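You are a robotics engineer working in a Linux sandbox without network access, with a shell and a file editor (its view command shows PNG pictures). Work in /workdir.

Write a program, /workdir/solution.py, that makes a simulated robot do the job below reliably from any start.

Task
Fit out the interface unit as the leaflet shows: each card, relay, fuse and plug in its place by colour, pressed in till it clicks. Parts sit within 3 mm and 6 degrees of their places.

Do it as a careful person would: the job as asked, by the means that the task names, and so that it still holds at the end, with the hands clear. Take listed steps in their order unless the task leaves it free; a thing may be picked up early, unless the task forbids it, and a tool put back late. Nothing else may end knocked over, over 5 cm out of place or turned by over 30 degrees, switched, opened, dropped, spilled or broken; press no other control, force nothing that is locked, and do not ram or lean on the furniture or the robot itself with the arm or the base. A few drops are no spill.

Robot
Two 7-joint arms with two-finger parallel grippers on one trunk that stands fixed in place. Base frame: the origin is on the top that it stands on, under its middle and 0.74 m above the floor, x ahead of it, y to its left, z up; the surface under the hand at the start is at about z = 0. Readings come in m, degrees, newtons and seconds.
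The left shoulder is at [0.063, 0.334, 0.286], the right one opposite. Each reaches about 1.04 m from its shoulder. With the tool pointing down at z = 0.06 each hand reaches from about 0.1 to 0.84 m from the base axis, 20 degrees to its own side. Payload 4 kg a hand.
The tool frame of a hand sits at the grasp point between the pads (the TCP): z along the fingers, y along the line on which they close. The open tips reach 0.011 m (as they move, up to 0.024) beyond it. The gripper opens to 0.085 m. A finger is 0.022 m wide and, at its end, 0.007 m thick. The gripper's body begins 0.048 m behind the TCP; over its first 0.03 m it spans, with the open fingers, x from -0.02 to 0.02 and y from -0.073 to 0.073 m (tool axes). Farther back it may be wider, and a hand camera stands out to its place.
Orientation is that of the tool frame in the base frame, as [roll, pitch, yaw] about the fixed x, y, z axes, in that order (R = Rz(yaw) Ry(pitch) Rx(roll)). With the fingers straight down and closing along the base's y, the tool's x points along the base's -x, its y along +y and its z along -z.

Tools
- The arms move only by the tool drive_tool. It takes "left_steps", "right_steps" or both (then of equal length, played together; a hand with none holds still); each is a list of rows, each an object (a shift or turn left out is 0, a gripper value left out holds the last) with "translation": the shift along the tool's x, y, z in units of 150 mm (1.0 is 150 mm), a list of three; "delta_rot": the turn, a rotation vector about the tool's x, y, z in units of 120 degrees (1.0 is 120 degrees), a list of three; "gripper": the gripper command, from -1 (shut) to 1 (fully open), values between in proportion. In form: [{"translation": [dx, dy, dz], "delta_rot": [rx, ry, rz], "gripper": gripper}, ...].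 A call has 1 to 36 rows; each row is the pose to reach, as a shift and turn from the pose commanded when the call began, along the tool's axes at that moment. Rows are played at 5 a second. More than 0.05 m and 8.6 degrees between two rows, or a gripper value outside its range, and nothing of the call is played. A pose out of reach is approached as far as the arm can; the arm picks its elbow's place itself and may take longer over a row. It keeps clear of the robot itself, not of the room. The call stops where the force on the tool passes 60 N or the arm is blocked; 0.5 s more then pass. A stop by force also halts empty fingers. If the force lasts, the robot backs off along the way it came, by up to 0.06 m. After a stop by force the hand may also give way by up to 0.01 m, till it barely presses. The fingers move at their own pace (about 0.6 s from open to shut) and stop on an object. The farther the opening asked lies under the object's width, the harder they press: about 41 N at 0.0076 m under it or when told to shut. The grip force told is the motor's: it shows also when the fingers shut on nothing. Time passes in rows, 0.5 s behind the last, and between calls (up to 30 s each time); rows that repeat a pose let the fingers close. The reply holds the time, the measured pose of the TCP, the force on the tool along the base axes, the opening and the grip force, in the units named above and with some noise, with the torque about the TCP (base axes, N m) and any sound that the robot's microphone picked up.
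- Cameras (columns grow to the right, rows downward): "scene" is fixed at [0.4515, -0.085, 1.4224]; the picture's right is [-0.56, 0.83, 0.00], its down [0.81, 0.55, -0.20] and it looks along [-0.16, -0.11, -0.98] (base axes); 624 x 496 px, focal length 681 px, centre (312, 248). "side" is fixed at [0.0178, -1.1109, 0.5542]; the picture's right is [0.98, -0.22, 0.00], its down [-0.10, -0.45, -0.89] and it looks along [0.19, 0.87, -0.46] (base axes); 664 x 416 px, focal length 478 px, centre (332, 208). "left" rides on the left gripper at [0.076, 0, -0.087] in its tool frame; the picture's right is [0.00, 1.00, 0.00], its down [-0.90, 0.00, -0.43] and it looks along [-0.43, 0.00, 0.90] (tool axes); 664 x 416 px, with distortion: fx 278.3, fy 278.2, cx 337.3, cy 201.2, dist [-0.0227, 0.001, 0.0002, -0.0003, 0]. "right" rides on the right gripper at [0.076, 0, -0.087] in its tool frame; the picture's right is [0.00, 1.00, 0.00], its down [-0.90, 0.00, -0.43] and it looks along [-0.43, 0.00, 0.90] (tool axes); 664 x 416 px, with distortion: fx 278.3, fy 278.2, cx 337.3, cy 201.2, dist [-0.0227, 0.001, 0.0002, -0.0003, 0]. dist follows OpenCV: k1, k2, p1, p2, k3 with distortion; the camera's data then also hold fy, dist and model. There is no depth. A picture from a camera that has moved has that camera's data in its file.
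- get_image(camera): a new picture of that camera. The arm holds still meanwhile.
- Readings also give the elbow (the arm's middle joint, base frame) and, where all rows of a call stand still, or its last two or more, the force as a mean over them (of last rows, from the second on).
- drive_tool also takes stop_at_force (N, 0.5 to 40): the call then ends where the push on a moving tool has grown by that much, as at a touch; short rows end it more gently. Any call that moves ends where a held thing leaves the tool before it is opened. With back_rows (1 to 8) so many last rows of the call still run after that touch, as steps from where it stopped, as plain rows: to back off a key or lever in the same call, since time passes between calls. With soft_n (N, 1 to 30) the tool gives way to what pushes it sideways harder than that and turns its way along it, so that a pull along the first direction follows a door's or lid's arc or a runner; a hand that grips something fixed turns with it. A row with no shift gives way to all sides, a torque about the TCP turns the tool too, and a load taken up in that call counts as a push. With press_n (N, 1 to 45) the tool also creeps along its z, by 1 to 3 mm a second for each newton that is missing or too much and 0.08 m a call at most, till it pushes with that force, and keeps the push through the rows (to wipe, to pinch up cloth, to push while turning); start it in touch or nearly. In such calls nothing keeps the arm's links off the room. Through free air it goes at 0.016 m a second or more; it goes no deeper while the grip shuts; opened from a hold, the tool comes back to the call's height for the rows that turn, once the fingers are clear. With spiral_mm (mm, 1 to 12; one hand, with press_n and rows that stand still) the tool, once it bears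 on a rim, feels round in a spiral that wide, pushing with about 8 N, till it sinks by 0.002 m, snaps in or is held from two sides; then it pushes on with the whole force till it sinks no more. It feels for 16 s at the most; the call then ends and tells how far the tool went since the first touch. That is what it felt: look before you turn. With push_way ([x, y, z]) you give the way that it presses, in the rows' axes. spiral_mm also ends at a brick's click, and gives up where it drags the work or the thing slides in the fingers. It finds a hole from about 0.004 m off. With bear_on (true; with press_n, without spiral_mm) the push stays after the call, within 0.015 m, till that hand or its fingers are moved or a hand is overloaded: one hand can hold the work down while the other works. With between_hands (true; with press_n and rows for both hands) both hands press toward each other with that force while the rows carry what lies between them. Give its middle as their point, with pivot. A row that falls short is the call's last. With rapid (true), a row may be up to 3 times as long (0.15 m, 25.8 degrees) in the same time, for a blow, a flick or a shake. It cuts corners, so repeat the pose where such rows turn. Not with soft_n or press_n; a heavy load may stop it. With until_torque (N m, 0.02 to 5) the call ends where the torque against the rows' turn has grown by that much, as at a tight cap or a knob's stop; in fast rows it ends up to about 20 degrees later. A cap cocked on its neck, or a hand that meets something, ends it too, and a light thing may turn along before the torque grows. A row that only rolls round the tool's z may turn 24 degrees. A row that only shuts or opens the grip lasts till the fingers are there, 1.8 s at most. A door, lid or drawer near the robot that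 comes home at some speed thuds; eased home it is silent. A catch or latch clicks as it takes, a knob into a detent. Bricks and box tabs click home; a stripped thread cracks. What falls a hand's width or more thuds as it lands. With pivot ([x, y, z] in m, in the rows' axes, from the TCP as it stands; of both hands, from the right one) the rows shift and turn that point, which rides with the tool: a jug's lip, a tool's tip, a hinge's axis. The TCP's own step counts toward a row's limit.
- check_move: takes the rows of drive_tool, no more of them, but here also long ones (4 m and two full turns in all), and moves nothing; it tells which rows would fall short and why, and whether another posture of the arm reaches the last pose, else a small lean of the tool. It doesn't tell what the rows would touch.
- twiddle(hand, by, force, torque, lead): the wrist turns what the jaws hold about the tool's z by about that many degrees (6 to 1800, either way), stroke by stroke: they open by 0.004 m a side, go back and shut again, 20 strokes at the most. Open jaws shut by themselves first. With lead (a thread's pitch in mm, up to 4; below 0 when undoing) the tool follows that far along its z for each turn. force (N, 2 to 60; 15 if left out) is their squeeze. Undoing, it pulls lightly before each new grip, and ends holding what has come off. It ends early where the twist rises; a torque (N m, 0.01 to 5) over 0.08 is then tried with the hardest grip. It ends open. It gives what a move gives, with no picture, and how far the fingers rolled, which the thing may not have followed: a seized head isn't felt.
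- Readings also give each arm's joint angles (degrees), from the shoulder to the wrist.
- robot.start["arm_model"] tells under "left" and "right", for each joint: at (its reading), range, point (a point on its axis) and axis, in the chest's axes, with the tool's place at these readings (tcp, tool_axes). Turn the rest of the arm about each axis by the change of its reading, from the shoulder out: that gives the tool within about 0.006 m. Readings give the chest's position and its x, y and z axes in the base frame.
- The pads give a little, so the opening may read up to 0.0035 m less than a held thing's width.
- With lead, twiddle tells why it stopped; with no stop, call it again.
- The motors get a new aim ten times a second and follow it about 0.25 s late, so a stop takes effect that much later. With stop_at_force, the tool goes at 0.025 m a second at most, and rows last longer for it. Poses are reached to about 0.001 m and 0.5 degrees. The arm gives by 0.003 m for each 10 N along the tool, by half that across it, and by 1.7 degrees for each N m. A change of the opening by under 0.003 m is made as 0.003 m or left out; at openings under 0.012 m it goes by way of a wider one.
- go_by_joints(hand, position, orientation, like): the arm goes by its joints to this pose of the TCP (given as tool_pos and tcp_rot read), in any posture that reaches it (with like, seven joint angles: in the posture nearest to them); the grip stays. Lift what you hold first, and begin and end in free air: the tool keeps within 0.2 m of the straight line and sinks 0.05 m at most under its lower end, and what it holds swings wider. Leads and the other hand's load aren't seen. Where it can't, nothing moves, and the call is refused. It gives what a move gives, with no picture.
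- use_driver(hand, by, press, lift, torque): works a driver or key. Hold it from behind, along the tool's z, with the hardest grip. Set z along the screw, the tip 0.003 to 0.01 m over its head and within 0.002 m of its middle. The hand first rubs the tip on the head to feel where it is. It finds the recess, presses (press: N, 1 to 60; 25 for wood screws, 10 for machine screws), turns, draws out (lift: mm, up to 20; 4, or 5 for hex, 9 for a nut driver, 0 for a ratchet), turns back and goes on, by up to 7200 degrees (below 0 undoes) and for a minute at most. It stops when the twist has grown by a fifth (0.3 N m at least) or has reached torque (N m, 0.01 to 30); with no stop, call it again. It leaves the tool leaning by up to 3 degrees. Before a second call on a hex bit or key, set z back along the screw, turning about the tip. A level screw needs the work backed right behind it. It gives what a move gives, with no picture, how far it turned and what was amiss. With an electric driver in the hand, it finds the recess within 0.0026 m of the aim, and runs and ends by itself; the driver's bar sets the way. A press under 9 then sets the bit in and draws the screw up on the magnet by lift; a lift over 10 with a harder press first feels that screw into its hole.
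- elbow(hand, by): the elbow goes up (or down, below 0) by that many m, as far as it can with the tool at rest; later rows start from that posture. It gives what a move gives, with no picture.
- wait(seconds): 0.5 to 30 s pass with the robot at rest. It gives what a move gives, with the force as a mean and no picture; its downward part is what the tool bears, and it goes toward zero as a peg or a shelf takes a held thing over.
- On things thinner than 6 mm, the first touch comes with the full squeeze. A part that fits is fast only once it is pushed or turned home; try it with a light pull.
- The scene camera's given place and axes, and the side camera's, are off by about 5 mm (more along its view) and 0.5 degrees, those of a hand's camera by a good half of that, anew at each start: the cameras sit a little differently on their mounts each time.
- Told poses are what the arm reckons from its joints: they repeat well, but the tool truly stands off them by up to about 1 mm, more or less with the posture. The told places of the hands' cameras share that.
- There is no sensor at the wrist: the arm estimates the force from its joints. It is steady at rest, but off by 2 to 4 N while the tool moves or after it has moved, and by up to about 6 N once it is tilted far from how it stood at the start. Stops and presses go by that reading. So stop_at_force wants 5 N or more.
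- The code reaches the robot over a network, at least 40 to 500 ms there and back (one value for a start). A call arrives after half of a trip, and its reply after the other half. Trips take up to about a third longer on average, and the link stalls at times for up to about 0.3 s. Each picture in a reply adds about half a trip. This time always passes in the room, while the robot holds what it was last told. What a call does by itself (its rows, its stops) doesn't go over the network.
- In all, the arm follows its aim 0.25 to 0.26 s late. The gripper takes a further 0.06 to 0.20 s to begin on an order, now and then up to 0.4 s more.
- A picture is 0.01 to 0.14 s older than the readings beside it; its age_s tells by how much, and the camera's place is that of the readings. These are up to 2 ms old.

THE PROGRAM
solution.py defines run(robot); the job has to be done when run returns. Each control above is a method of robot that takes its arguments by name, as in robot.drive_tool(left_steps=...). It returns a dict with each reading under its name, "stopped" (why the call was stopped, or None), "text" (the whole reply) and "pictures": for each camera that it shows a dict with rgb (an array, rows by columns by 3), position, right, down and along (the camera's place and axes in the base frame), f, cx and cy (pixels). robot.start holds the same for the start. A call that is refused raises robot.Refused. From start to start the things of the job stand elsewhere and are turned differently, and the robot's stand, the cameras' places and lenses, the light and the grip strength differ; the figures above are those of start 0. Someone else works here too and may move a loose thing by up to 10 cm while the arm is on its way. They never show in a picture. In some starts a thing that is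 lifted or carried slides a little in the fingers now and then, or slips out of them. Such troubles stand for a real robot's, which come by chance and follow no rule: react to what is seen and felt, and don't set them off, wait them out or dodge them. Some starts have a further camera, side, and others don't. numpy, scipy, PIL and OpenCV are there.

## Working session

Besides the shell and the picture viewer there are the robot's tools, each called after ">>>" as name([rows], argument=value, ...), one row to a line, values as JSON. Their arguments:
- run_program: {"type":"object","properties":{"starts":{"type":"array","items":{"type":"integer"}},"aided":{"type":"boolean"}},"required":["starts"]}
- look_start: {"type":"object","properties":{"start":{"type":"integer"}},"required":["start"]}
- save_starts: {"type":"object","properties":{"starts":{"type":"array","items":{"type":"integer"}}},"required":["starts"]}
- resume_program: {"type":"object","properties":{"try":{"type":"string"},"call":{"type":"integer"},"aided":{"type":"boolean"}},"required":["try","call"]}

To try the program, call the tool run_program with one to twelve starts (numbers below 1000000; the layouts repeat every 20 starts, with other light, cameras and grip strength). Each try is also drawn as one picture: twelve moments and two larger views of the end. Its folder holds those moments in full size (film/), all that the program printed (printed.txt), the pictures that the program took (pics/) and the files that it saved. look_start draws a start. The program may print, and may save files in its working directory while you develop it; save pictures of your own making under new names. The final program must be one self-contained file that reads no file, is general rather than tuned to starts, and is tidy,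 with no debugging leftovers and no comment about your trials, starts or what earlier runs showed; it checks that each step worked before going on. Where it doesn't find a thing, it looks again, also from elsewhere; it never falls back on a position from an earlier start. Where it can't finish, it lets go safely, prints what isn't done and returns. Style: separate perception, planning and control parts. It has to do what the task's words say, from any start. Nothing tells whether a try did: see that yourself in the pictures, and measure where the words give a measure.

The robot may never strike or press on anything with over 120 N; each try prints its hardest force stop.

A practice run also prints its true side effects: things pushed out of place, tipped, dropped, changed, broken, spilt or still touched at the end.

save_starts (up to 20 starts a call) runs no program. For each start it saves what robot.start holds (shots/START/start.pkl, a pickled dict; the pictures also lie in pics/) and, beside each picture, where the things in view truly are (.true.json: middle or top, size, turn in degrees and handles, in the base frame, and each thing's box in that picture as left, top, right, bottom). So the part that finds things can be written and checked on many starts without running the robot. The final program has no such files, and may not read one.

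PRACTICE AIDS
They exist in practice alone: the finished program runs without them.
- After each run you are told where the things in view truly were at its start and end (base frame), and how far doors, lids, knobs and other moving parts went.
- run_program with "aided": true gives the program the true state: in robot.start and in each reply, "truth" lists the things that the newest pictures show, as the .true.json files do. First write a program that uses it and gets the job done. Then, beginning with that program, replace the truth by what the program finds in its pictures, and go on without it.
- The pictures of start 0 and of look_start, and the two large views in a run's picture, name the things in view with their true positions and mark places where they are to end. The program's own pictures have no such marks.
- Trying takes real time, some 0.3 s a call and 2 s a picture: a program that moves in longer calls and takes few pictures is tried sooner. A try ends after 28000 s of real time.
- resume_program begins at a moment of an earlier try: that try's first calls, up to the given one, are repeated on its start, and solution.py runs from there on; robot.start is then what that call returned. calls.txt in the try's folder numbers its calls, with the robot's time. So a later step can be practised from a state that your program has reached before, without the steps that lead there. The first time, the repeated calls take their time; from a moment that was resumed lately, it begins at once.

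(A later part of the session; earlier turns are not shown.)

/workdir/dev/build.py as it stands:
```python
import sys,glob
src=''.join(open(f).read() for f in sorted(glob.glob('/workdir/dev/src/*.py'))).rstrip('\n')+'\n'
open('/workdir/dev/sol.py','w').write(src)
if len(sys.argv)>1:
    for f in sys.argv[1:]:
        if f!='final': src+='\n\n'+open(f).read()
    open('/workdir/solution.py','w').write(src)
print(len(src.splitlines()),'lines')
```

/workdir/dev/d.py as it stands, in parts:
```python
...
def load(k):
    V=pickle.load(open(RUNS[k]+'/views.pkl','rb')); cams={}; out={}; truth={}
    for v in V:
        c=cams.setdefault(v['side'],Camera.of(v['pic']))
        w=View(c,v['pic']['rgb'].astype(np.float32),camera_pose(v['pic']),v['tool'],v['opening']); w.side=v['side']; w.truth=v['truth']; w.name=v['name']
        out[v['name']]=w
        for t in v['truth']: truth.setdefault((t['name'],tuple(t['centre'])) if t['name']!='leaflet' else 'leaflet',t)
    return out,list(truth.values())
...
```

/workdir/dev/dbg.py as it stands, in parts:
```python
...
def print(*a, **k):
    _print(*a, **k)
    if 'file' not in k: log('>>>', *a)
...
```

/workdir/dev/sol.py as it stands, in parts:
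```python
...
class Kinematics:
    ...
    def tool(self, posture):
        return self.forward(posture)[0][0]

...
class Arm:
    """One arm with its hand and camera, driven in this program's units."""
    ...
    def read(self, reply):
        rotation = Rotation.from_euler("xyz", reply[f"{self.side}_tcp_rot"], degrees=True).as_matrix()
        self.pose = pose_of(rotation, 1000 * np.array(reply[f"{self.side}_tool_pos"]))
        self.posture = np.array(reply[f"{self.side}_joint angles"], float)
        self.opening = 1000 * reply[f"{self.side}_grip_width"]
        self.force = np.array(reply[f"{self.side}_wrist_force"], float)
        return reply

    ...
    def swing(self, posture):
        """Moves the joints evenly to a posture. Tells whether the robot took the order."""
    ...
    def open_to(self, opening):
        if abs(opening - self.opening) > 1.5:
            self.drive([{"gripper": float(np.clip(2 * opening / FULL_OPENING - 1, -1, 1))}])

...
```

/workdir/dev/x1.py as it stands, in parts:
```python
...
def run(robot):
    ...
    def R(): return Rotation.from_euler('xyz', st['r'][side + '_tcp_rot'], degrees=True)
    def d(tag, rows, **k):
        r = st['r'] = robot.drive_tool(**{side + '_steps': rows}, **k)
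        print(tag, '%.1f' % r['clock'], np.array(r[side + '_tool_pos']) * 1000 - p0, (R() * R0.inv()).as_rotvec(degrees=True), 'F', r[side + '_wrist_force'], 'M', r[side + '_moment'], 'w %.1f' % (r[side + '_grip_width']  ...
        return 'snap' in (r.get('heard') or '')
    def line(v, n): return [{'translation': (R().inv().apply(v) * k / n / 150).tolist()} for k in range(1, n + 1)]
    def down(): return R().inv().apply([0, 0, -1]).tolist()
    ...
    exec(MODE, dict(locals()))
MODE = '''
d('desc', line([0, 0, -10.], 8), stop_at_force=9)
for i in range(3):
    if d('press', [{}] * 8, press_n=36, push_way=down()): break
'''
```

>>> resume_program(try="016_start74", call=380, aided=true)

```text
start 74: the program ran to its end; ended at 1035 s after 2 calls; force stops 0; side effects: if terminal0 is still touched; picture: runs/020_start74/film.png
truly, at the start (base frame, m): red plug-in card middle [0.342, 0.464, 0.067], turned -107.0 degrees; white plug-in card middle [0.318, 0.387, 0.067], turned -107.0 degrees; yellow plug-in card middle [0.365, 0.54, 0.067], turned -107.0 degrees; green plug-in card middle [0.33, 0.425, 0.067], turned -107.0 degrees; blue plug-in card middle [0.353, 0.502, 0.067], turned -107.0 degrees; orange relay middle [0.455, -0.118, 0.011], turned 46.0 degrees; purple relay middle [0.332, -0.121, 0.03], turned -90.0 degrees; purple relay middle [0.388, -0.191, 0.011], turned -93.0 degrees; orange relay middle [0.332, -0.259, 0.03], turned -90.0 degrees; pink fuse middle [0.283, -0.368, 0.005], turned 108.0 degrees; teal fuse middle [0.268, -0.167, 0.022], turned -90.0 degrees; green terminal plug middle [0.108, 0.004, 0.008], turned 72.0 degrees; green terminal plug middle [0.198, -0.096, 0.008], turned -117.0 degrees; leaflet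 middle [0.608, 0.029, 0.133], turned -88.0 degrees; card holder middle [0.342, 0.465, 0.02], turned -107.0 degrees; relay holder middle [0.3, -0.19, 0.008], turned -90.0 degrees
truly, at the end (base frame, m): red plug-in card middle [0.32, 0.261, 0.077], turned -90.0 degrees; white plug-in card middle [0.32, 0.235, 0.077], turned -90.0 degrees; yellow plug-in card middle [0.32, 0.21, 0.077], turned -90.0 degrees; green plug-in card middle [0.32, 0.184, 0.077], turned -90.0 degrees; blue plug-in card middle [0.32, 0.159, 0.077], turned -90.0 degrees; orange relay middle [0.354, -0.023, 0.047], turned -89.0 degrees; purple relay middle [0.354, 0.058, 0.047], turned -90.0 degrees; purple relay middle [0.354, 0.017, 0.047], turned -90.0 degrees; orange relay middle [0.354, 0.097, 0.047], turned -90.0 degrees; pink fuse middle [0.28, 0.098, 0.033], turned -89.0 degrees; teal fuse middle [0.28, 0.058, 0.033], turned -90.0 degrees; green terminal plug middle [0.28, -0.022, 0.032], turned -90.0 degrees; green terminal plug middle [0.28, 0.017, 0.033], turned -90.0 degrees; relay holder middle [0.3, -0.19, 0.008], turned -90.0 degrees; leaflet middle [0.608, 0.029, 0.133], turned -88.0 degrees
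left tool z [-0.   6.4 -7.7] [0.9, 0.8, 0.3]
light 1032.8 [ 0.1 -1.  -5.4] [ 0.1 -0.2 -0. ] F [-0.5, -0.6, 9.0] M [-0.07, 0.05, 0.28] w 26.7 None 
press 1035.1 [  0.   -1.8 -11.8] [ 1.1 -0.4  0.3] F [-1.6, 2.3, 35.3] M [0.5, 0.33, 0.36] w 26.7 snap
```

```bash
cd /workdir; python3 - <<'E'
s=open('dev/x1.py').read()
s=s.replace("print(tag, '%.1f' % r['clock'],","t = min(r['truth'], key=lambda t: np.linalg.norm(np.array(t['centre']) * 1000 - p0))\n        if tag: print(tag, np.array(t['centre']) * 1000 - p0, t['tilt'], t['yaw'],").replace(", (R() * R0.inv()).as_rotvec(degrees=True), 'F', r[side + '_wrist_force'], 'M', r[side + '_moment'], 'w %.1f' % (r[side + '_grip_width'] * 1000), r.get('heard'), (r['stopped'] or '')[:60])",", r[side + '_wrist_force'], r.get('heard') or '')")
i=s.index("MODE = '''")
open('solution.py','w').write(s[:i]+"""MODE = '''
def goto(p):
    d('', line([0, 0, -3.], 1), stop_at_force=5) if 0 else 0
    for k in range(3): d('', line(p - np.array(st['r'][side + '_tool_pos']) * 1000, 2))
done = False
for off in ((2.5, 0), (0, 2.5), (0, -2.5), (0, 0)):
    d('', line([0, 0, 10.], 2)); goto(p0 + (*off, 1)); print(off)
    for f in (10, 18, 25):
        done = d('p%d' % f, [{}] * 8, press_n=f, push_way=down())
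        if done: break
    if done: break
'''
""")
E
```

```text
(no output)
```

>>> resume_program(try="016_start65", call=177, aided=true)

```text
start 65: the program crashed; ended at 515 s after 1 calls; force stops 0; side effects: if relay2 is still touched; picture: runs/021_start65/film.png
truly, at the start (base frame, m): red plug-in card middle [0.431, 0.428, 0.067], turned -87.0 degrees; white plug-in card middle [0.435, 0.349, 0.067], turned -87.0 degrees; yellow plug-in card middle [0.426, 0.508, 0.067], turned -87.0 degrees; green plug-in card middle [0.433, 0.388, 0.067], turned -87.0 degrees; blue plug-in card middle [0.428, 0.468, 0.067], turned -87.0 degrees; orange relay middle [0.407, -0.206, 0.011], turned -165.0 degrees; purple relay middle [0.237, -0.102, 0.03], turned -76.0 degrees; purple relay middle [0.395, -0.114, 0.011], turned -97.0 degrees; orange relay middle [0.368, -0.318, 0.011], turned -75.0 degrees; pink fuse middle [0.208, -0.252, 0.022], turned -76.0 degrees; teal fuse middle [0.186, -0.162, 0.022], turned -76.0 degrees; green terminal plug middle [0.175, -0.118, 0.022], turned -76.0 degrees; green terminal plug middle [0.197, -0.207, 0.022], turned -76.0 degrees; card holder middle [0.431, 0.43, 0.02], turned -87.0 degrees; leaflet middle [0.574, -0.095, 0.133], turned -89.0 degrees; relay holder middle [0.223, -0.177, 0.008], turned -76.0 degrees
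truly, at the end (base frame, m): red plug-in card middle [0.32, 0.261, 0.077], turned -90.0 degrees; white plug-in card middle [0.32, 0.235, 0.077], turned -90.0 degrees; yellow plug-in card middle [0.32, 0.21, 0.077], turned -90.0 degrees; green plug-in card middle [0.32, 0.185, 0.077], turned -90.0 degrees; blue plug-in card middle [0.32, 0.159, 0.077], turned -90.0 degrees; orange relay middle [0.354, 0.097, 0.047], turned -89.0 degrees; purple relay middle [0.354, 0.058, 0.047], turned -90.0 degrees; purple relay middle [0.354, 0.019, 0.067], turned -90.0 degrees; orange relay middle [0.368, -0.318, 0.011], turned -75.0 degrees; pink fuse middle [0.208, -0.252, 0.022], turned -76.0 degrees; teal fuse middle [0.186, -0.162, 0.022], turned -76.0 degrees; green terminal plug middle [0.175, -0.118, 0.022], turned -76.0 degrees; green terminal plug middle [0.197, -0.207, 0.022], turned -76.0 degrees; leaflet middle [0.574, -0.095, 0.133], turned -89.0 degrees; relay holder middle [0.223, -0.177, 0.008], turned -76.0 degrees; card holder middle [0.428, 0.43, 0.02], turned -87.0 degrees
left tool z [ 0.   8.2 -5.7] [-1.2, 1.5, 1.3]
Traceback (most recent call last):
  File "solution.py", line 19, in run
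    exec(MODE, dict(locals()))
    ~~~~^^^^^^^^^^^^^^^^^^^^^^
  File "<string>", line 7, in <module>
  File "<string>", line 4, in goto
NameError: name 'np' is not defined. Did you mean: 'p'?
```

>>> resume_program(try="016_start74", call=380, aided=true)

```text
start 74: the program crashed; ended at 1032 s after 1 calls; force stops 0; side effects: if terminal0 is still touched; picture: runs/022_start74/film.png
truly, at the start (base frame, m): red plug-in card middle [0.342, 0.464, 0.067], turned -107.0 degrees; white plug-in card middle [0.318, 0.387, 0.067], turned -107.0 degrees; yellow plug-in card middle [0.365, 0.54, 0.067], turned -107.0 degrees; green plug-in card middle [0.33, 0.425, 0.067], turned -107.0 degrees; blue plug-in card middle [0.353, 0.502, 0.067], turned -107.0 degrees; orange relay middle [0.455, -0.118, 0.011], turned 46.0 degrees; purple relay middle [0.332, -0.121, 0.03], turned -90.0 degrees; purple relay middle [0.388, -0.191, 0.011], turned -93.0 degrees; orange relay middle [0.332, -0.259, 0.03], turned -90.0 degrees; pink fuse middle [0.283, -0.368, 0.005], turned 108.0 degrees; teal fuse middle [0.268, -0.167, 0.022], turned -90.0 degrees; green terminal plug middle [0.108, 0.004, 0.008], turned 72.0 degrees; green terminal plug middle [0.198, -0.096, 0.008], turned -117.0 degrees; leaflet middle [0.608, 0.029, 0.133], turned -88.0 degrees; card holder middle [0.342, 0.465, 0.02], turned -107.0 degrees; relay holder middle [0.3, -0.19, 0.008], turned -90.0 degrees
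truly, at the end (base frame, m): red plug-in card middle [0.32, 0.261, 0.077], turned -90.0 degrees; white plug-in card middle [0.32, 0.235, 0.077], turned -90.0 degrees; yellow plug-in card middle [0.32, 0.21, 0.077], turned -90.0 degrees; green plug-in card middle [0.32, 0.184, 0.077], turned -90.0 degrees; blue plug-in card middle [0.32, 0.159, 0.077], turned -90.0 degrees; orange relay middle [0.354, -0.023, 0.047], turned -89.0 degrees; purple relay middle [0.354, 0.058, 0.047], turned -90.0 degrees; purple relay middle [0.354, 0.017, 0.047], turned -90.0 degrees; orange relay middle [0.354, 0.097, 0.047], turned -90.0 degrees; pink fuse middle [0.28, 0.098, 0.033], turned -89.0 degrees; teal fuse middle [0.28, 0.058, 0.033], turned -90.0 degrees; green terminal plug middle [0.28, -0.021, 0.053], turned -90.0 degrees; green terminal plug middle [0.28, 0.017, 0.033], turned -90.0 degrees; relay holder middle [0.3, -0.19, 0.008], turned -90.0 degrees; leaflet middle [0.608, 0.029, 0.133], turned -88.0 degrees
left tool z [-0.   6.4 -7.7] [0.9, 0.8, 0.3]
Traceback (most recent call last):
  File "solution.py", line 19, in run
    exec(MODE, dict(locals()))
    ~~~~^^^^^^^^^^^^^^^^^^^^^^
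  File "<string>", line 7, in <module>
  File "<string>", line 4, in goto
NameError: name 'np' is not defined. Did you mean: 'p'?
```

```bash
cd /workdir; sed -i 's/exec(MODE, dict(locals()))/exec(MODE, dict(globals(), **locals()))/' solution.py dev/x1.py
```

```text
(no output)
```

>>> resume_program(try="016_start65", call=177, aided=true)

```text
start 65: the program ran to its end; ended at 565 s after 27 calls; force stops 0; side effects: if relay2 is still touched; picture: runs/023_start65/film.png
truly, at the start (base frame, m): red plug-in card middle [0.431, 0.428, 0.067], turned -87.0 degrees; white plug-in card middle [0.435, 0.349, 0.067], turned -87.0 degrees; yellow plug-in card middle [0.426, 0.508, 0.067], turned -87.0 degrees; green plug-in card middle [0.433, 0.388, 0.067], turned -87.0 degrees; blue plug-in card middle [0.428, 0.468, 0.067], turned -87.0 degrees; orange relay middle [0.407, -0.206, 0.011], turned -165.0 degrees; purple relay middle [0.237, -0.102, 0.03], turned -76.0 degrees; purple relay middle [0.395, -0.114, 0.011], turned -97.0 degrees; orange relay middle [0.368, -0.318, 0.011], turned -75.0 degrees; pink fuse middle [0.208, -0.252, 0.022], turned -76.0 degrees; teal fuse middle [0.186, -0.162, 0.022], turned -76.0 degrees; green terminal plug middle [0.175, -0.118, 0.022], turned -76.0 degrees; green terminal plug middle [0.197, -0.207, 0.022], turned -76.0 degrees; card holder middle [0.431, 0.43, 0.02], turned -87.0 degrees; leaflet middle [0.574, -0.095, 0.133], turned -89.0 degrees; relay holder middle [0.223, -0.177, 0.008], turned -76.0 degrees
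truly, at the end (base frame, m): red plug-in card middle [0.32, 0.261, 0.077], turned -90.0 degrees; white plug-in card middle [0.32, 0.235, 0.077], turned -90.0 degrees; yellow plug-in card middle [0.32, 0.21, 0.077], turned -90.0 degrees; green plug-in card middle [0.32, 0.185, 0.077], turned -90.0 degrees; blue plug-in card middle [0.32, 0.159, 0.077], turned -90.0 degrees; orange relay middle [0.354, 0.097, 0.047], turned -89.0 degrees; purple relay middle [0.354, 0.058, 0.047], turned -90.0 degrees; purple relay middle [0.354, 0.018, 0.047], turned -91.0 degrees; orange relay middle [0.368, -0.318, 0.011], turned -75.0 degrees; pink fuse middle [0.208, -0.252, 0.022], turned -76.0 degrees; teal fuse middle [0.186, -0.162, 0.022], turned -76.0 degrees; green terminal plug middle [0.175, -0.118, 0.022], turned -76.0 degrees; green terminal plug middle [0.197, -0.207, 0.022], turned -76.0 degrees; relay holder middle [0.223, -0.177, 0.008], turned -76.0 degrees; leaflet middle [0.574, -0.095, 0.133], turned -89.0 degrees; card holder middle [0.428, 0.43, 0.02], turned -87.0 degrees
left tool z [ 0.   8.2 -5.7] [-1.2, 1.5, 1.3]
(2.5, 0)
p10 [  2.1  19.2 -19.4] 0 -90.0 [ 2.3 -0.1 -1.3] [-3.9, 3.6, 9.1] 
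p18 [  2.1  19.2 -19.4] 1 -90.0 [ 2.3 -0.4 -1.4] [-4.9, 4.2, 17.1] 
p25 [  2.1  18.2 -19.4] 1 -90.0 [ 2.3 -0.4 -1.3] [-6.0, 4.6, 24.7] 
(0, 2.5)
p10 [ -0.9  21.2 -19.4] 0 -90.0 [-0.1  2.2 -1.3] [-3.2, 0.9, 8.6] 
p18 [ -0.9  21.2 -19.4] 1 -90.0 [ 0.   1.8 -1.5] [-5.0, 2.3, 18.5] 
p25 [  0.1  21.2 -19.4] 1 -90.0 [ 0.   1.8 -1.5] [-5.8, 2.7, 24.6] 
(0, -2.5)
p10 [ -0.9  16.2 -19.4] 1 -90.0 [ 0.  -2.7 -1.3] [-1.8, 3.2, 10.1] 
p18 [ -0.9  16.2 -19.4] 1 -90.0 [ 0.1 -2.8 -1.4] [-3.2, 2.6, 17.9] 
p25 [ -0.9  16.2 -19.4] 1 -90.0 [ 0.1 -3.  -1.4] [-4.4, 3.2, 25.9] 
(0, 0)
p10 [  0.1  18.2 -21.4] 1 -91.0 [ 0.4 -1.3 -3.3] [-0.6, 1.3, 10.6] 
p18 [  0.1  18.2 -27.4] 1 -91.0 [ 0.1 -1.2 -9. ] [0.3, 1.0, 11.0] snap
```

>>> resume_program(try="016_start74", call=380, aided=true)

```text
start 74: the program ran to its end; ended at 1063 s after 20 calls; force stops 0; side effects: if terminal0 is still touched; picture: runs/024_start74/film.png
truly, at the start (base frame, m): red plug-in card middle [0.342, 0.464, 0.067], turned -107.0 degrees; white plug-in card middle [0.318, 0.387, 0.067], turned -107.0 degrees; yellow plug-in card middle [0.365, 0.54, 0.067], turned -107.0 degrees; green plug-in card middle [0.33, 0.425, 0.067], turned -107.0 degrees; blue plug-in card middle [0.353, 0.502, 0.067], turned -107.0 degrees; orange relay middle [0.455, -0.118, 0.011], turned 46.0 degrees; purple relay middle [0.332, -0.121, 0.03], turned -90.0 degrees; purple relay middle [0.388, -0.191, 0.011], turned -93.0 degrees; orange relay middle [0.332, -0.259, 0.03], turned -90.0 degrees; pink fuse middle [0.283, -0.368, 0.005], turned 108.0 degrees; teal fuse middle [0.268, -0.167, 0.022], turned -90.0 degrees; green terminal plug middle [0.108, 0.004, 0.008], turned 72.0 degrees; green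 terminal plug middle [0.198, -0.096, 0.008], turned -117.0 degrees; leaflet middle [0.608, 0.029, 0.133], turned -88.0 degrees; card holder middle [0.342, 0.465, 0.02], turned -107.0 degrees; relay holder middle [0.3, -0.19, 0.008], turned -90.0 degrees
truly, at the end (base frame, m): red plug-in card middle [0.32, 0.261, 0.077], turned -90.0 degrees; white plug-in card middle [0.32, 0.235, 0.077], turned -90.0 degrees; yellow plug-in card middle [0.32, 0.21, 0.077], turned -90.0 degrees; green plug-in card middle [0.32, 0.184, 0.077], turned -90.0 degrees; blue plug-in card middle [0.32, 0.159, 0.077], turned -90.0 degrees; orange relay middle [0.354, -0.023, 0.047], turned -89.0 degrees; purple relay middle [0.354, 0.058, 0.047], turned -90.0 degrees; purple relay middle [0.354, 0.017, 0.047], turned -90.0 degrees; orange relay middle [0.354, 0.097, 0.047], turned -90.0 degrees; pink fuse middle [0.28, 0.098, 0.033], turned -89.0 degrees; teal fuse middle [0.28, 0.058, 0.033], turned -90.0 degrees; green terminal plug middle [0.28, -0.023, 0.033], turned -90.0 degrees; green terminal plug middle [0.28, 0.017, 0.033], turned -90.0 degrees; relay holder middle [0.3, -0.19, 0.008], turned -90.0 degrees; leaflet middle [0.608, 0.029, 0.133], turned -88.0 degrees
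left tool z [-0.   6.4 -7.7] [0.9, 0.8, 0.3]
(2.5, 0)
p10 [  3.8  19.7 -22.6] 1 -90.0 [ 3.5 -0.6 -1.8] [-0.9, 1.9, 10.9] 
p18 [  3.8  19.7 -23.6] 1 -90.0 [ 3.3 -0.8 -2. ] [-0.8, 2.0, 18.8] 
p25 [  3.8  19.7 -23.6] 2 -90.0 [ 3.1 -1.  -2.3] [-1.7, 2.4, 24.6] 
(0, 2.5)
p10 [ -0.2  22.7 -22.6] 1 -90.0 [-0.3  2.  -2.1] [0.1, 1.5, 9.6] 
p18 [ -0.2  21.7 -23.6] 1 -90.0 [-0.2  1.7 -2.3] [-0.4, 2.1, 18.0] 
p25 [ -0.2  21.7 -23.6] 4 -90.0 [ 0.   0.5 -3. ] [-0.8, 1.9, 25.6] 
(0, -2.5)
p10 [ -0.2  17.7 -23.6] 4 -90.0 [ 0.1 -3.1 -3.5] [-0.9, 3.1, 9.4] 
p18 [ -0.2  17.7 -31.6] 4 -90.0 [  0.2  -2.8 -11.4] [-1.2, 1.8, 10.5] snap
```

```bash
cd /workdir; grep -H -B6 -A1 "slipped" runs/01[3-6]_*/log.txt | grep -v "SLIDE\|sight\|press" | cut -c1-210 | sed 's/runs.//;s/.log.txt//'; grep -c REFUSED runs/016*/log.txt; ls runs | tail -30 | tr '\n' ' '
```

```text
016_start69- 734.8 #274 == socket 9 pink fuse loose right  cost 5.8 grip 4.6 w 30 tilt 47/40 cam+0.6 [279.5  98.3] cpu 95
016_start69- 742.8 #278 refit pink fuse sup 0.66 agr 0.75 seen 1.00 moved [ 0.1 -0.  -1.  -0.3 -0.1 -0. ] truth [ 1.  -0.3  0.4]
016_start69- 750.2 #282    drive_tool heard None stopped in row 6 (right hand): the held thing left the tool; the commanded pose is now the measured one
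016_start69- 750.2 #282   move short [-0.6  0.3  0.6] ang 0.3 F [ 1.1  1.5 -0.9]
016_start69: 751.1 #283 >>> Setback: the pink fuse has slipped out of the fingers.
016_start69- 789.9 #297 locate (array([484.9, -33.9]), np.float64(-91.8))
--
016_start75- 367.1 #133 == socket 5 orange relay  right  cost 0.5 grip 0.1 w 28 tilt 0/0 cam+0.0 [354.8  -1.3] cpu 45
016_start75- 380.8 #135 refit orange relay sup 0.88 agr 0.79 seen 0.89 moved [-0.6 -0.3 -0.  -0.3  1.2  0.2] truth [-0.6 -0.8  0. ]
016_start75- 387.0 #139    drive_tool heard None stopped in row 5 (right hand): the held thing left the tool; the commanded pose is now the measured one
016_start75- 387.0 #139   move short [ 0.3  0.3 22.8] ang 0.1 F [ 1.8 -1.4  0.1]
016_start75: 388.1 #140 >>> Setback: the orange relay has slipped out of the fingers.
016_start75- 421.6 #154 locate (array([ 446.3, -127.3]), np.float64(-94.4))
--
016_start75- 549.4 #199 == socket 7 purple relay  right  cost 0.3 grip 0.1 w 28 tilt 1/0 cam-0.0 [355.3 -81.3] cpu 90
016_start75- 564.5 #202 refit purple relay sup 0.78 agr 0.62 seen 1.00 moved [ 1.1 -0.2 -0.  -0.1  0.3  0.1] truth [-0.3 -1.1  0. ]
016_start75- 571.0 #206    drive_tool heard None stopped in row 6 (right hand): the held thing left the tool; the commanded pose is now the measured one
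016_start75- 571.0 #206   move short [-0.1  0.   5.4] ang 0.1 F [0.5 1.1 1. ]
016_start75: 571.9 #207 >>> Setback: the purple relay has slipped out of the fingers.
016_start75- 607.0 #224 locate (array([ 443.6, -127.4]), np.float64(-94.1))
runs/016_start60/log.txt:0
runs/016_start65/log.txt:3
runs/016_start66/log.txt:0
runs/016_start69/log.txt:5
runs/016_start70/log.txt:0
runs/016_start71/log.txt:0
runs/016_start72/log.txt:1
runs/016_start73/log.txt:0
runs/016_start74/log.txt:0
runs/016_start75/log.txt:0
runs/016_start76/log.txt:1
runs/016_start79/log.txt:0
011_start50 012_start33 013_start33 014_start2 015_start61 015_start63 015_start64 015_start67 015_start68 015_start77 016_start60 016_start65 016_start66 016_start69 016_start70 016_start71 016_start72 016_start73 016_start74 016_start75 016_start76 016_start79 017_start74 018_start79 019_start65 020_start74 021_start65 022_start74 023_start65 024_start74 
```

```bash
cd /workdir; grep -n "== socket\|>>>\|heard\|identify" runs/016_start75/log.txt | cut -c1-200 | sed -n '8,60p'; grep -h -B3 "Setback" runs/015*/log.txt runs/016_start{66,69,70,73,76}/log.txt | grep -v "SLIDE\|sight" | cut -c1-170
```

```text
29: 190.8 #68 == socket 1 white card  right  cost 1.3 grip 1.1 w 30 tilt 1/0 cam-0.0 [319.9 135.9] cpu 33
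35: 227.6 #83 == socket 2 yellow card  right  cost 2.2 grip 1.5 w 30 tilt 21/20 cam+0.3 [320.1 110.5] cpu 35
40: 250.7 #96    drive_tool heard None stopped in row 4 (right hand): the force on the tool changed by as much as was asked; the commanded pose now lies on the row's line, as far 
44: 286.1 #100 == socket 3 green card  right  cost 1.4 grip 1.1 w 30 tilt 6/4 cam+0.1 [320.3  85.1] cpu 37
50: 326.2 #116 == socket 4 blue card  right  cost 2.0 grip 1.5 w 30 tilt 15/15 cam+0.3 [320.4  59.7] cpu 38
56: 367.1 #133 == socket 5 orange relay  right  cost 0.5 grip 0.1 w 28 tilt 0/0 cam+0.0 [354.8  -1.3] cpu 45
58: 387.0 #139    drive_tool heard None stopped in row 5 (right hand): the held thing left the tool; the commanded pose is now the measured one
60: 388.1 #140 >>> Setback: the orange relay has slipped out of the fingers.
65: 441.2 #159 identify orange relay 1 [ 436.4 -419.8] ['0.86/0.97', '0.63/0.78', '0.48/0.97'] [-0.2 -1.3  0.5]
66: 447.3 #161 identify orange relay 2 [ 436.4 -419.8] ['0.77/0.97', '0.58/0.78', '0.45/0.97'] [-0.3 -1.   0.5]
67: 454.0 #163 identify pink fuse 1 [ 231.8 -337.1] ['0.64/0.96'] [-0.5 -1.6  0.2]
68: 459.7 #166 identify pink fuse 2 [ 231.8 -337.1] ['0.59/0.93'] [-1.1 -1.5  0.2]
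69: 463.6 #168 identify green plug 1 [ 140.5 -121.6] ['0.79/0.99', '0.45/0.98', '0.38/0.95'] [-0.1 -0.6  0.5]
70: 467.6 #170 identify green plug 2 [ 140.5 -121.6] ['0.71/0.99', '0.42/0.95', '0.36/0.96'] [-0.3 -0.7  0.5]
71: 467.6 #170 == socket 5 orange relay  right  cost 0.5 grip 0.1 w 28 tilt 0/0 cam-0.0 [354.8  -1.3] cpu 71
77: 498.2 #185 == socket 6 purple relay  right  cost 0.3 grip 0.1 w 28 tilt 1/0 cam+0.0 [355.  -41.3] cpu 76
83: 549.4 #199 == socket 7 purple relay  right  cost 0.3 grip 0.1 w 28 tilt 1/0 cam-0.0 [355.3 -81.3] cpu 90
85: 571.0 #206    drive_tool heard None stopped in row 6 (right hand): the held thing left the tool; the commanded pose is now the measured one
87: 571.9 #207 >>> Setback: the purple relay has slipped out of the fingers.
92: 627.2 #229 identify orange relay 1 [ 439.4 -419.8] ['0.63/0.96', '0.36/0.96', '0.27/1.00'] [-0.3 -1.4  0.5]
93: 637.8 #234 identify orange relay 2 [ 439.4 -419.8] ['0.72/0.97', '0.36/0.96'] [-0.4 -1.4  0.5]
94: 642.3 #236 identify pink fuse 1 [ 231.8 -334.1] ['0.74/0.96'] [-0.5 -1.3  0.2]
95: 656.9 #242 identify pink fuse 2 [ 231.8 -334.1] ['0.62/0.96'] [-0.6 -0.9  0.2]
96: 662.0 #244 identify green plug 1 [ 140.5 -121.6] ['0.73/0.99', '0.34/0.98', '0.34/0.94'] [-0.5  0.1  0.5]
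97: 670.6 #247 identify green plug 2 [ 140.5 -121.6] ['0.72/0.99', '0.35/0.97', '0.32/0.94'] [-0.4  0.2  0.5]
98: 670.6 #247 == socket 7 purple relay  left  cost 0.3 grip 0.1 w 28 tilt 1/0 cam+0.0 [355.3 -81.3] cpu 117
104: 703.3 #262 == socket 8 orange relay loose right  cost 3.9 grip 2.0 w 28 tilt 35/54 cam-0.8 [ 355.5 -121.3] cpu 118
106: 731.7 #275 >>> Setback: the fingers did not close properly on the orange relay.
111: 801.7 #299 identify orange relay 1 [ 376.3 -405.2] ['0.83/0.97', '0.60/0.78', '0.48/0.97'] [-0.9 -1.   0.5]
112: 813.3 #304 identify orange relay 2 [ 376.3 -405.2] ['0.71/0.97', '0.41/1.00', '0.52/0.78'] [-0.9 -0.8  0.5]
113: 818.1 #306 identify pink fuse 2 [ 231.8 -334.1] ['0.57/0.85'] [-1.2 -0.8  0.2]
114: 822.9 #308 identify green plug 1 [ 143.5 -121.6] ['0.70/0.99', '0.40/0.94', '0.34/0.97'] [-0.6 -0.1  0.5]
115: 831.1 #311 identify green plug 2 [ 143.5 -121.6] ['0.72/0.99', '0.41/0.94', '0.39/0.97'] [-0.5  0.   0.5]
116: 831.1 #311 == socket 8 orange relay loose left STAGED cost 4.5 grip 0.8 w 28 tilt 19/19 cam+0.3 [570.1 289. ] cpu 147
120: 876.0 #327 == socket 8 orange relay loose right  cost 3.0 grip 1.7 w 28 tilt 49/40 cam-0.6 [ 355.5 -121.3] cpu 148
127: 937.9 #349 == socket 9 pink fuse loose left STAGED cost 7.5 grip 2.3 w 30 tilt 2/2 cam+0.0 [ 202.8 -348.2] cpu 152
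131: 983.0 #367 == socket 9 pink fuse loose left  cost 5.3 grip 4.6 w 30 tilt 57/29 cam-0.5 [280.8  -1.8] cpu 154
137:1022.3 #387 == socket 10 teal fuse  left  cost 0.4 grip 0.2 w 11 tilt 0/0 cam-0.0 [281.  -41.8] cpu 157
143:1053.7 #402 == socket 11 green plug  left  cost 0.7 grip 0.5 w 15 tilt 0/0 cam-0.0 [281.3 -81.8] cpu 160
149:1083.2 #419 == socket 12 green plug loose left STAGED cost 6.7 grip 1.6 w 27 tilt 9/9 cam+0.2 [ 182.6 -306.4] cpu 164
153:1111.5 #435 == socket 12 green plug loose left  cost 4.9 grip 3.6 w 27 tilt 54/34 cam-0.6 [ 281.5 -121.8] cpu 165
155:1133.2 #445    go_by_joints heard thud stopped (left hand): the held thing left the tool; the commanded pose is now the measured one
156:1133.2 #445 >>> Setback: the left arm was stopped on its way: stopped (left hand): the held thing left the tool; the commanded pose is now the measured one.
161:1199.9 #467 identify green plug 1 [ 429.2 -227.9] ['0.76/1.00', '0.43/0.92', '0.36/0.87'] [-0.9 -0.8  0.5]
162:1212.1 #470 identify green plug 2 [ 429.2 -227.9] ['0.75/0.99', '0.41/0.92', '0.37/0.88'] [-1.1 -0.8  0.5]
163:1212.1 #470 >>> Setback: no green plug can be reached.
168:1281.1 #491 identify green plug 1 [ 426.2 -230.9] ['0.71/0.99', '0.32/0.91', '0.34/0.85'] [-0.8 -0.7  0.5]
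169:1293.2 #494 identify green plug 2 [ 426.2 -230.9] ['0.69/1.00', '0.30/0.90', '0.31/0.87'] [-1.  -0.7  0.5]
170:1293.2 #494 >>> Setback: no green plug can be reached.
175:1360.2 #515 identify green plug 1 [ 426.2 -230.9] ['0.78/0.99', '0.44/0.92', '0.36/0.87'] [-0.9 -0.7  0.5]
176:1372.3 #518 identify green plug 2 [ 426.2 -230.9] ['0.77/0.99', '0.37/0.91', '0.32/0.89'] [-1.1 -0.8  0.5]
177:1372.3 #518 >>> Setback: no green plug can be reached.
182:1441.0 #539 identify green plug 1 [ 426.2 -230.9] ['0.78/0.99', '0.45/0.92', '0.31/0.87'] [-0.7 -0.8  0.5]
 512.8 #218   press 36.0 [ -1.   -0.8 -11.4] F [2.7, 1.6, -0.4] w 28.0 snap  it sank and bears again, or is held from two sides; the commanded pose is now t
 515.6 #220 == socket 9 pink fuse loose left  cost 5.6 grip 4.6 w 30 tilt 46/40 cam-0.6 [279.6 197.9] cpu 60
 525.1 #224 refit pink fuse sup 0.75 agr 0.39 seen 1.00 moved [-0.   0.5 -0.4 -0.1 -0.   0. ] truth [ 1.  -0.9  0.2]
 525.1 #224 >>> Setback: the pink fuse is not where it was.
--
 757.2 #309   press 36.0 [-2.7 -0.5 -2.3] F [3.5, -0.3, -1.8] w 30.1 None  it sank and bears again, or is held from two sides; the commanded pose is now t
 757.2 #310 held teal fuse sup 0.08 agr 0.03 seen 0.80 moved [ 4.4 -0.   5.2  0.   6.3 -0. ] truth [-2.3  6.8  9. ]
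 757.2 #310 >>> Setback: the teal fuse does not show in the fingers as it should.
--
1068.0 #417 held green plug sup 0.57 agr 0.17 seen 0.82 moved [-5.2  0.  -3.8  0.   0.8 -0. ] truth [ 0.  -8.8 -6.5]
1068.0 #417 >>> Setback: the green plug does not find its socket.
--
 611.8 #262   REFUSED go_by_joints it found no way there; nothing moved
 613.4 #264   REFUSED go_by_joints it found no way there; nothing moved
 613.4 #264   NO ROUTE left [ 44.   43.   -2.2  91.4  90.4 -32.9 -58.8] [68.6 53.4  0.  66.3 12.  93.4 18.3]
 613.4 #264 >>> Setback: there is no clear route for the teal fuse.
--
 796.5 #334 refit green plug sup 0.44 agr 0.94 seen 1.00 moved [ 0.  -0.3 -0.7 -0.8  0.  -0. ] truth [-0.2  1.   0.5]
 809.6 #340    go_by_joints heard thud 
 810.4 #341    go_by_joints heard None stopped (left hand): the held thing left the tool; the commanded pose is now the measured one
 810.4 #341 >>> Setback: the left arm was stopped on its way: stopped (left hand): the held thing left the tool; the commanded pose is now the measured one.
--
 628.1 #253   press 36.0 [ -1.2  -1.3 -10.5] F [-0.5, -0.2, 3.0] w 29.6 snap  it sank and bears again, or is held from two sides; the commanded pose is now t
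 631.1 #255 == socket 10 teal fuse  left  cost 0.8 grip 0.2 w 11 tilt 0/0 cam-0.0 [230.1 108.6] cpu 84
 642.2 #258 refit teal fuse sup 0.68 agr 0.24 seen 0.97 moved [ 0.8  0.1 -0.   0.2  0.5  0.1] truth [ 0.1 -0.7  0. ]
 642.2 #258 >>> Setback: the teal fuse is not where it was.
--
 570.9 #222   REFUSED right it found no way ther [ 13.3  -4.9  -0.6  45.1  94.4  44.9 -25.4] [ 12.8   3.9  -0.2  87.1 102.   -2.4 -36.8]
 570.9 #223   REFUSED right it found no way ther [ 13.3  -4.9  -0.6  45.1  94.4  44.9 -25.4] [ 13.6  10.6   0.3  80.8  94.3  -0.6 -25.3]
 570.9 #223   NO ROUTE right [ 13.3  -4.9  -0.6  45.1  94.4  44.9 -25.4] [ 13.9  29.5   0.1 133.   94.  -43.5 -25. ]
 570.9 #223 >>> Setback: there is no clear route for the orange relay.
--
 742.8 #278 refit pink fuse sup 0.66 agr 0.75 seen 1.00 moved [ 0.1 -0.  -1.  -0.3 -0.1 -0. ] truth [ 1.  -0.3  0.4]
 750.2 #282    drive_tool heard None stopped in row 6 (right hand): the held thing left the tool; the commanded pose is now the measured one
 750.2 #282   move short [-0.6  0.3  0.6] ang 0.3 F [ 1.1  1.5 -0.9]
 751.1 #283 >>> Setback: the pink fuse has slipped out of the fingers.
--
 870.1 #318   press 36.0 [ 3.5 -0.1 -1.4] F [-2.0, 4.1, 8.3] w 28.1 None 
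 887.1 #319   press 45.0 [ 5.8  1.2 -0.3] F [-3.2, 6.2, 9.4] w 28.1 None 
 889.1 #320   move short [0.1 2.4 2.8] ang 0.9 F [-1.2  1.2 -0.3]
 890.0 #321 >>> Setback: the orange relay does not click into its socket.
--
1282.4 #454   press 36.0 [-0.4 -6.1 -8. ] F [-0.1, 1.2, -0.2] w 30.0 None  it sank and bears again, or is held from two sides; the commanded pose is now t
1299.8 #455   press 45.0 [-0.8  0.5 -1.6] F [6.9, 7.4, 3.5] w 30.0 None 
1301.7 #456   move short [3.7 2.2 2.1] ang 1.1 F [-0.3  0.9 -3.5]
1302.7 #457 >>> Setback: the pink fuse does not click into its socket.
```

```bash
cd /workdir; grep -h "REFUSED\|NO ROUTE" runs/016*/log.txt | cut -c8-200; sed -n 149,156p runs/016_start75/log.txt | cut -c1-150; sed -n 438,446p runs/016_start75/calls.txt; python3 -c "
import pickle;s=pickle.load(open('shots/0/start.pkl','rb'));print(s['arm_model']['left']['range'])"
```

```text
#230   REFUSED right it found no way ther [ 18.5   5.3   6.9 118.   35.3  11.4 -31.5] [ 15.1   5.   -0.1 119.   77.8 -21.  -51.9]
#252   REFUSED right it found no way ther [  0.2   9.3  -0.2 112.9  48.3  10.1 -25.4] [  3.    6.4  -3.1 116.4  85.7 -24.4 -47.4]
#253   REFUSED right it found no way ther [  0.2   9.3  -0.2 112.9  48.3  10.1 -25.4] [  7.6  -0.9  -2.2 119.8  81.8 -11.3 -41.8]
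#196   REFUSED right it found no way ther [ 11.2   5.    5.4 121.9  26.8   2.7 -20.8] [  8.1   6.3  -1.3 123.6  70.  -27.9 -40.9]
#220   REFUSED right it found no way ther [ 13.3  -4.9  -0.6  45.1  94.4  44.9 -25.4] [ 13.4   8.2  -0.2  88.7  97.6  -0.3 -30.3]
#221   REFUSED right it found no way ther [ 13.3  -4.9  -0.6  45.1  94.4  44.9 -25.4] [ 13.6  11.2   0.9  71.8  94.9  -1.8 -26.1]
#222   REFUSED right it found no way ther [ 13.3  -4.9  -0.6  45.1  94.4  44.9 -25.4] [ 12.8   3.9  -0.2  87.1 102.   -2.4 -36.8]
#223   REFUSED right it found no way ther [ 13.3  -4.9  -0.6  45.1  94.4  44.9 -25.4] [ 13.6  10.6   0.3  80.8  94.3  -0.6 -25.3]
#223   NO ROUTE right [ 13.3  -4.9  -0.6  45.1  94.4  44.9 -25.4] [ 13.9  29.5   0.1 133.   94.  -43.5 -25. ]
#12   REFUSED left it found no way ther [  5.4  -5.    4.   44.8   2.4  45.4 148.3] [ 35.1  31.9   0.   89.6 -10.4  73.3 149.2]
#217   REFUSED right it found no way ther [-69.5  23.8 -30.6 128.2 -37.6  52.5  27.1] [-71.5  53.5 -60.5 141.2  -6.5  24.1 113.4]
1083.2 #419 == socket 12 green plug loose left STAGED cost 6.7 grip 1.6 w 27 tilt 9/9 cam+0.2 [ 182.6 -306.4] cpu 164
1092.0 #422 refit green plug sup 0.78 agr 1.00 seen 1.00 moved [ 0.   0.2 -0.1 -0.1 -0.  -0. ] truth [-0.3  0.2  0.5]
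1105.1 #431 held green plug sup 0.41 agr 0.98 seen 0.74 moved [ 0.2 -0.4  0.2  0.   0.  -0. ] truth [-1.1 -0.5  0.4]
1105.1 #431    SLIDE true [ 0.8  0.6 -0.1] fit [ 0.2 -0.5  0.2] g [-1.8  0.   9.8]
1111.5 #435 == socket 12 green plug loose left  cost 4.9 grip 3.6 w 27 tilt 54/34 cam-0.6 [ 281.5 -121.8] cpu 165
1119.7 #439 refit green plug sup 0.55 agr 0.94 seen 1.00 moved [ 0.  -0.2  0.7  0.1  0.   0. ] truth [-0.8 -0.3  0.5]
1133.2 #445    go_by_joints heard thud stopped (left hand): the held thing left the tool; the commanded pose is now the measured one
1133.2 #445 >>> Setback: the left arm was stopped on its way: stopped (left hand): the held thing left the tool; the commanded pose is now the measure
438 1119.7 s go_by_joints
439 1119.9 s get_image
440 1121.4 s drive_tool
441 1123.9 s drive_tool
442 1125.0 s drive_tool
443 1126.8 s drive_tool
444 1130.3 s go_by_joints
445 1133.2 s go_by_joints
446 1135.8 s go_by_joints
[[-175.0, 175.0], [-126.0, 126.0], [-175.0, 175.0], [2.0, 145.0], [-175.0, 175.0], [-117.0, 117.0], [-175.0, 175.0]]
```

```bash
cd /workdir; cat > dev/x2.py <<'E'
np.set_printoptions(suppress=True, precision=0, linewidth=200)
def run(robot):
    arm = Arm(robot, 'right'); L = Arm(robot, 'left'); L.swing(L.parking); arm.swing(arm.parking)
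    def go(q):
        pose = arm.kinematics.tool(q)
        angles = Rotation.from_matrix(pose[:3, :3]).as_euler("xyz", degrees=True)
        try: arm.read(robot.go_by_joints(hand='right', position=(pose[:3, 3] / 1000).tolist(), orientation=angles.tolist(), like=q.tolist()))
        except robot.Refused as e: return 'R'
        return '%d' % np.abs(arm.posture - q).max()
    f = open('out.txt', 'w')
    for q5 in (0, 40, 80, 120):
        for q2, q4 in ((5, 60), (5, 118)):
            for step in (60, 30, 15):
                a = np.array([13., q2, 0, q4, q5, 40, -30])
                arm.swing(a)
                o = []
                for q6 in list(range(40 - step, -51, -step)) + list(range(-50 + step, 41, step)):
                    b = a.copy(); b[5] = q6
                    o.append('%d:%s' % (q6, go(b)))
                print(q5, q4, step, *o, file=f, flush=True)
E
python3 dev/build.py dev/x2.py
```

```text
1666 lines
```

>>> run_program(starts=[69], aided=true)

```text
start 69: the program ran to its end; ended at 408 s after 193 calls; force stops 0; side effects: none; picture: runs/025_start69/film.png
truly, at the start (base frame, m): red plug-in card middle [0.34, 0.414, 0.067], turned -67.0 degrees; white plug-in card middle [0.371, 0.341, 0.067], turned -67.0 degrees; yellow plug-in card middle [0.308, 0.488, 0.067], turned -67.0 degrees; green plug-in card middle [0.355, 0.377, 0.067], turned -67.0 degrees; blue plug-in card middle [0.324, 0.451, 0.067], turned -67.0 degrees; orange relay middle [0.434, -0.267, 0.011], turned 126.0 degrees; purple relay middle [0.332, -0.121, 0.03], turned -90.0 degrees; purple relay middle [0.406, -0.194, 0.011], turned -107.0 degrees; orange relay middle [0.378, -0.337, 0.011], turned -33.0 degrees; pink fuse middle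 [0.27, -0.325, 0.005], turned 143.0 degrees; teal fuse middle [0.268, -0.167, 0.022], turned -90.0 degrees; green terminal plug middle [0.111, -0.012, 0.008], turned -13.0 degrees; green terminal plug middle [0.268, -0.213, 0.022], turned -90.0 degrees; leaflet middle [0.58, -0.039, 0.133], turned -92.0 degrees; relay holder middle [0.3, -0.19, 0.008], turned -90.0 degrees; card holder middle [0.339, 0.416, 0.02], turned -67.0 degrees
truly, at the end (base frame, m): red plug-in card middle [0.34, 0.414, 0.067], turned -67.0 degrees; white plug-in card middle [0.371, 0.341, 0.067], turned -67.0 degrees; yellow plug-in card middle [0.308, 0.488, 0.067], turned -67.0 degrees; green plug-in card middle [0.355, 0.377, 0.067], turned -67.0 degrees; blue plug-in card middle [0.324, 0.451, 0.067], turned -67.0 degrees; orange relay middle [0.434, -0.267, 0.011], turned 126.0 degrees; purple relay middle [0.332, -0.121, 0.03], turned -90.0 degrees; purple relay middle [0.406, -0.194, 0.011], turned -107.0 degrees; orange relay middle [0.378, -0.337, 0.011], turned -33.0 degrees; pink fuse middle [0.27, -0.325, 0.005], turned 143.0 degrees; teal fuse middle [0.268, -0.167, 0.022], turned -90.0 degrees; green terminal plug middle [0.111, -0.012, 0.008], turned -13.0 degrees; green terminal plug middle [0.268, -0.213, 0.022], turned -90.0 degrees
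```

```bash
cd /workdir; cat runs/025*/out.txt
```

```text
0 60 60 -20:5 10:1
0 60 30 10:1 -20:1 -50:1 -20:1 10:0 40:0
0 60 15 25:0 10:0 -5:1 -20:0 -35:0 -50:0 -35:0 -20:0 -5:0 10:0 25:0 40:0
0 118 60 -20:0 10:2
0 118 30 10:2 -20:2 -50:2 -20:3 10:1 40:0
0 118 15 25:0 10:1 -5:0 -20:0 -35:0 -50:0 -35:0 -20:1 -5:2 10:1 25:1 40:1
40 60 60 -20:1 10:1
40 60 30 10:0 -20:0 -50:1 -20:0 10:1 40:2
40 60 15 25:1 10:2 -5:3 -20:3 -35:4 -50:5 -35:4 -20:4 -5:4 10:1 25:1 40:1
40 118 60 -20:5 10:1
40 118 30 10:2 -20:3 -50:4 -20:4 10:2 40:2
40 118 15 25:2 10:1 -5:3 -20:4 -35:5 -50:6 -35:5 -20:5 -5:5 10:1 25:2 40:3
80 60 60 -20:2 10:4
80 60 30 10:5 -20:2 -50:0 -20:2 10:4 40:5
80 60 15 25:4 10:3 -5:0 -20:1 -35:2 -50:3 -35:2 -20:2 -5:1 10:0 25:1 40:1
80 118 60 -20:3 10:2
80 118 30 10:1 -20:4 -50:6 -20:4 10:2 40:1
80 118 15 25:2 10:2 -5:4 -20:5 -35:6 -50:1 -35:0 -20:1 -5:0 10:1 25:2 40:3
120 60 60 -20:0 10:1
120 60 30 10:0 -20:1 -50:2 -20:0 10:2 40:3
120 60 15 25:2 10:2 -5:2 -20:0 -35:0 -50:1 -35:0 -20:0 -5:1 10:3 25:1 40:0
120 118 60 -20:3 10:1
120 118 30 10:1 -20:1 -50:2 -20:1 10:1 40:2
120 118 15 25:1 10:0 -5:2 -20:0 -35:0 -50:1 -35:0 -20:0 -5:0 10:0 25:0 40:1
```

```bash
cd /workdir; python3 - <<'E'
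s=open('dev/x2.py').read()
i=s.index("    for q5 in")
s=s[:i]+'''    legs = [([18.5,5.3,6.9,118.,35.3,11.4,-31.5],[15.1,5.,-0.1,119.,77.8,-21.,-51.9]),([0.2,9.3,-0.2,112.9,48.3,10.1,-25.4],[3.,6.4,-3.1,116.4,85.7,-24.4,-47.4]),
      ([11.2,5.,5.4,121.9,26.8,2.7,-20.8],[8.1,6.3,-1.3,123.6,70.,-27.9,-40.9]),([13.3,-4.9,-0.6,45.1,94.4,44.9,-25.4],[13.4,8.2,-0.2,88.7,97.6,-0.3,-30.3]),
      ([13.3,-4.9,-0.6,45.1,94.4,44.9,-25.4],[13.6,11.2,0.9,71.8,94.9,-1.8,-26.1])]
    for op in (85, 28, 0):
        arm.open_to(op)
        for a, b in legs:
            a, b = np.array(a), np.array(b)
            print(op, arm.swing(a), go(b), arm.kinematics.tool(a)[:3, 2:].T * [[100], [1]], arm.kinematics.tool(b)[:3, 2:].T * [[100], [1]], file=f, flush=True)
'''
open('dev/x3.py','w').write(s)
E
python3 dev/build.py dev/x3.py; grep -n "#2[12][0-9] \|#19[0-9] " runs/016_start69/log.txt | cut -c1-190; grep -n "#2[23][0-9] " runs/016_start65/log.txt | cut -c1-190
```

```text
1664 lines
75: 503.7 #196   REFUSED right it found no way ther [ 11.2   5.    5.4 121.9  26.8   2.7 -20.8] [  8.1   6.3  -1.3 123.6  70.  -27.9 -40.9]
76: 509.7 #199 held purple relay sup 0.52 agr 0.85 seen 0.85 moved [ 0.3  0.1  0.1 -0.  -0.1  0. ] truth [ 0.9 -0.9  0. ]
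77: 509.7 #199    SLIDE true [-0.3  1.  -0.6] fit [0.2 0.1 0.1] g [-8.2 -0.   5.7]
78: 509.7 #199  sight [ 0.5 -0.1  0.2]
81: 554.9 #212 refit orange relay sup 0.55 agr 0.83 seen 1.00 moved [ 0.1  0.4  0.1  0.2  0.1 -0. ] truth [-0.  -0.5  0.6]
82: 570.9 #220   REFUSED right it found no way ther [ 13.3  -4.9  -0.6  45.1  94.4  44.9 -25.4] [ 13.4   8.2  -0.2  88.7  97.6  -0.3 -30.3]
83: 570.9 #221   REFUSED right it found no way ther [ 13.3  -4.9  -0.6  45.1  94.4  44.9 -25.4] [ 13.6  11.2   0.9  71.8  94.9  -1.8 -26.1]
84: 570.9 #222   REFUSED right it found no way ther [ 13.3  -4.9  -0.6  45.1  94.4  44.9 -25.4] [ 12.8   3.9  -0.2  87.1 102.   -2.4 -36.8]
85: 570.9 #223   REFUSED right it found no way ther [ 13.3  -4.9  -0.6  45.1  94.4  44.9 -25.4] [ 13.6  10.6   0.3  80.8  94.3  -0.6 -25.3]
86: 570.9 #223   NO ROUTE right [ 13.3  -4.9  -0.6  45.1  94.4  44.9 -25.4] [ 13.9  29.5   0.1 133.   94.  -43.5 -25. ]
87: 570.9 #223 >>> Setback: there is no clear route for the orange relay.
85: 712.0 #222 refit purple relay sup 0.61 agr 0.79 seen 1.00 moved [ 0.1 -1.   1.  -0.7 -0.   0. ] truth [1.  0.6 0.6]
86: 731.0 #230   REFUSED right it found no way ther [ 18.5   5.3   6.9 118.   35.3  11.4 -31.5] [ 15.1   5.   -0.1 119.   77.8 -21.  -51.9]
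87: 737.2 #233 held purple relay sup 0.57 agr 0.82 seen 0.88 moved [ 0.2 -0.5  0.2 -0.   0.1 -0. ] truth [ 0.3 -0.4 -1.1]
88: 737.2 #233    SLIDE true [-0.9 -0.1  0.6] fit [ 0.2 -0.5  0.2] g [-7.1  0.   7.1]
89: 737.2 #233  sight [0.4 0.1 0. ]
90: 748.7 #237   press 36.0 [ 0.7 -0.9 -9.5] F [1.3, 3.3, 2.3] w 28.1 snap : it sank and bears again, or is held from two sides; the commanded pose is now 
91: 752.4 #239 == socket 8 orange relay loose right  cost 3.1 grip 1.7 w 28 tilt 44/45 cam+0.7 [353.4 -22.2] cpu 83
```

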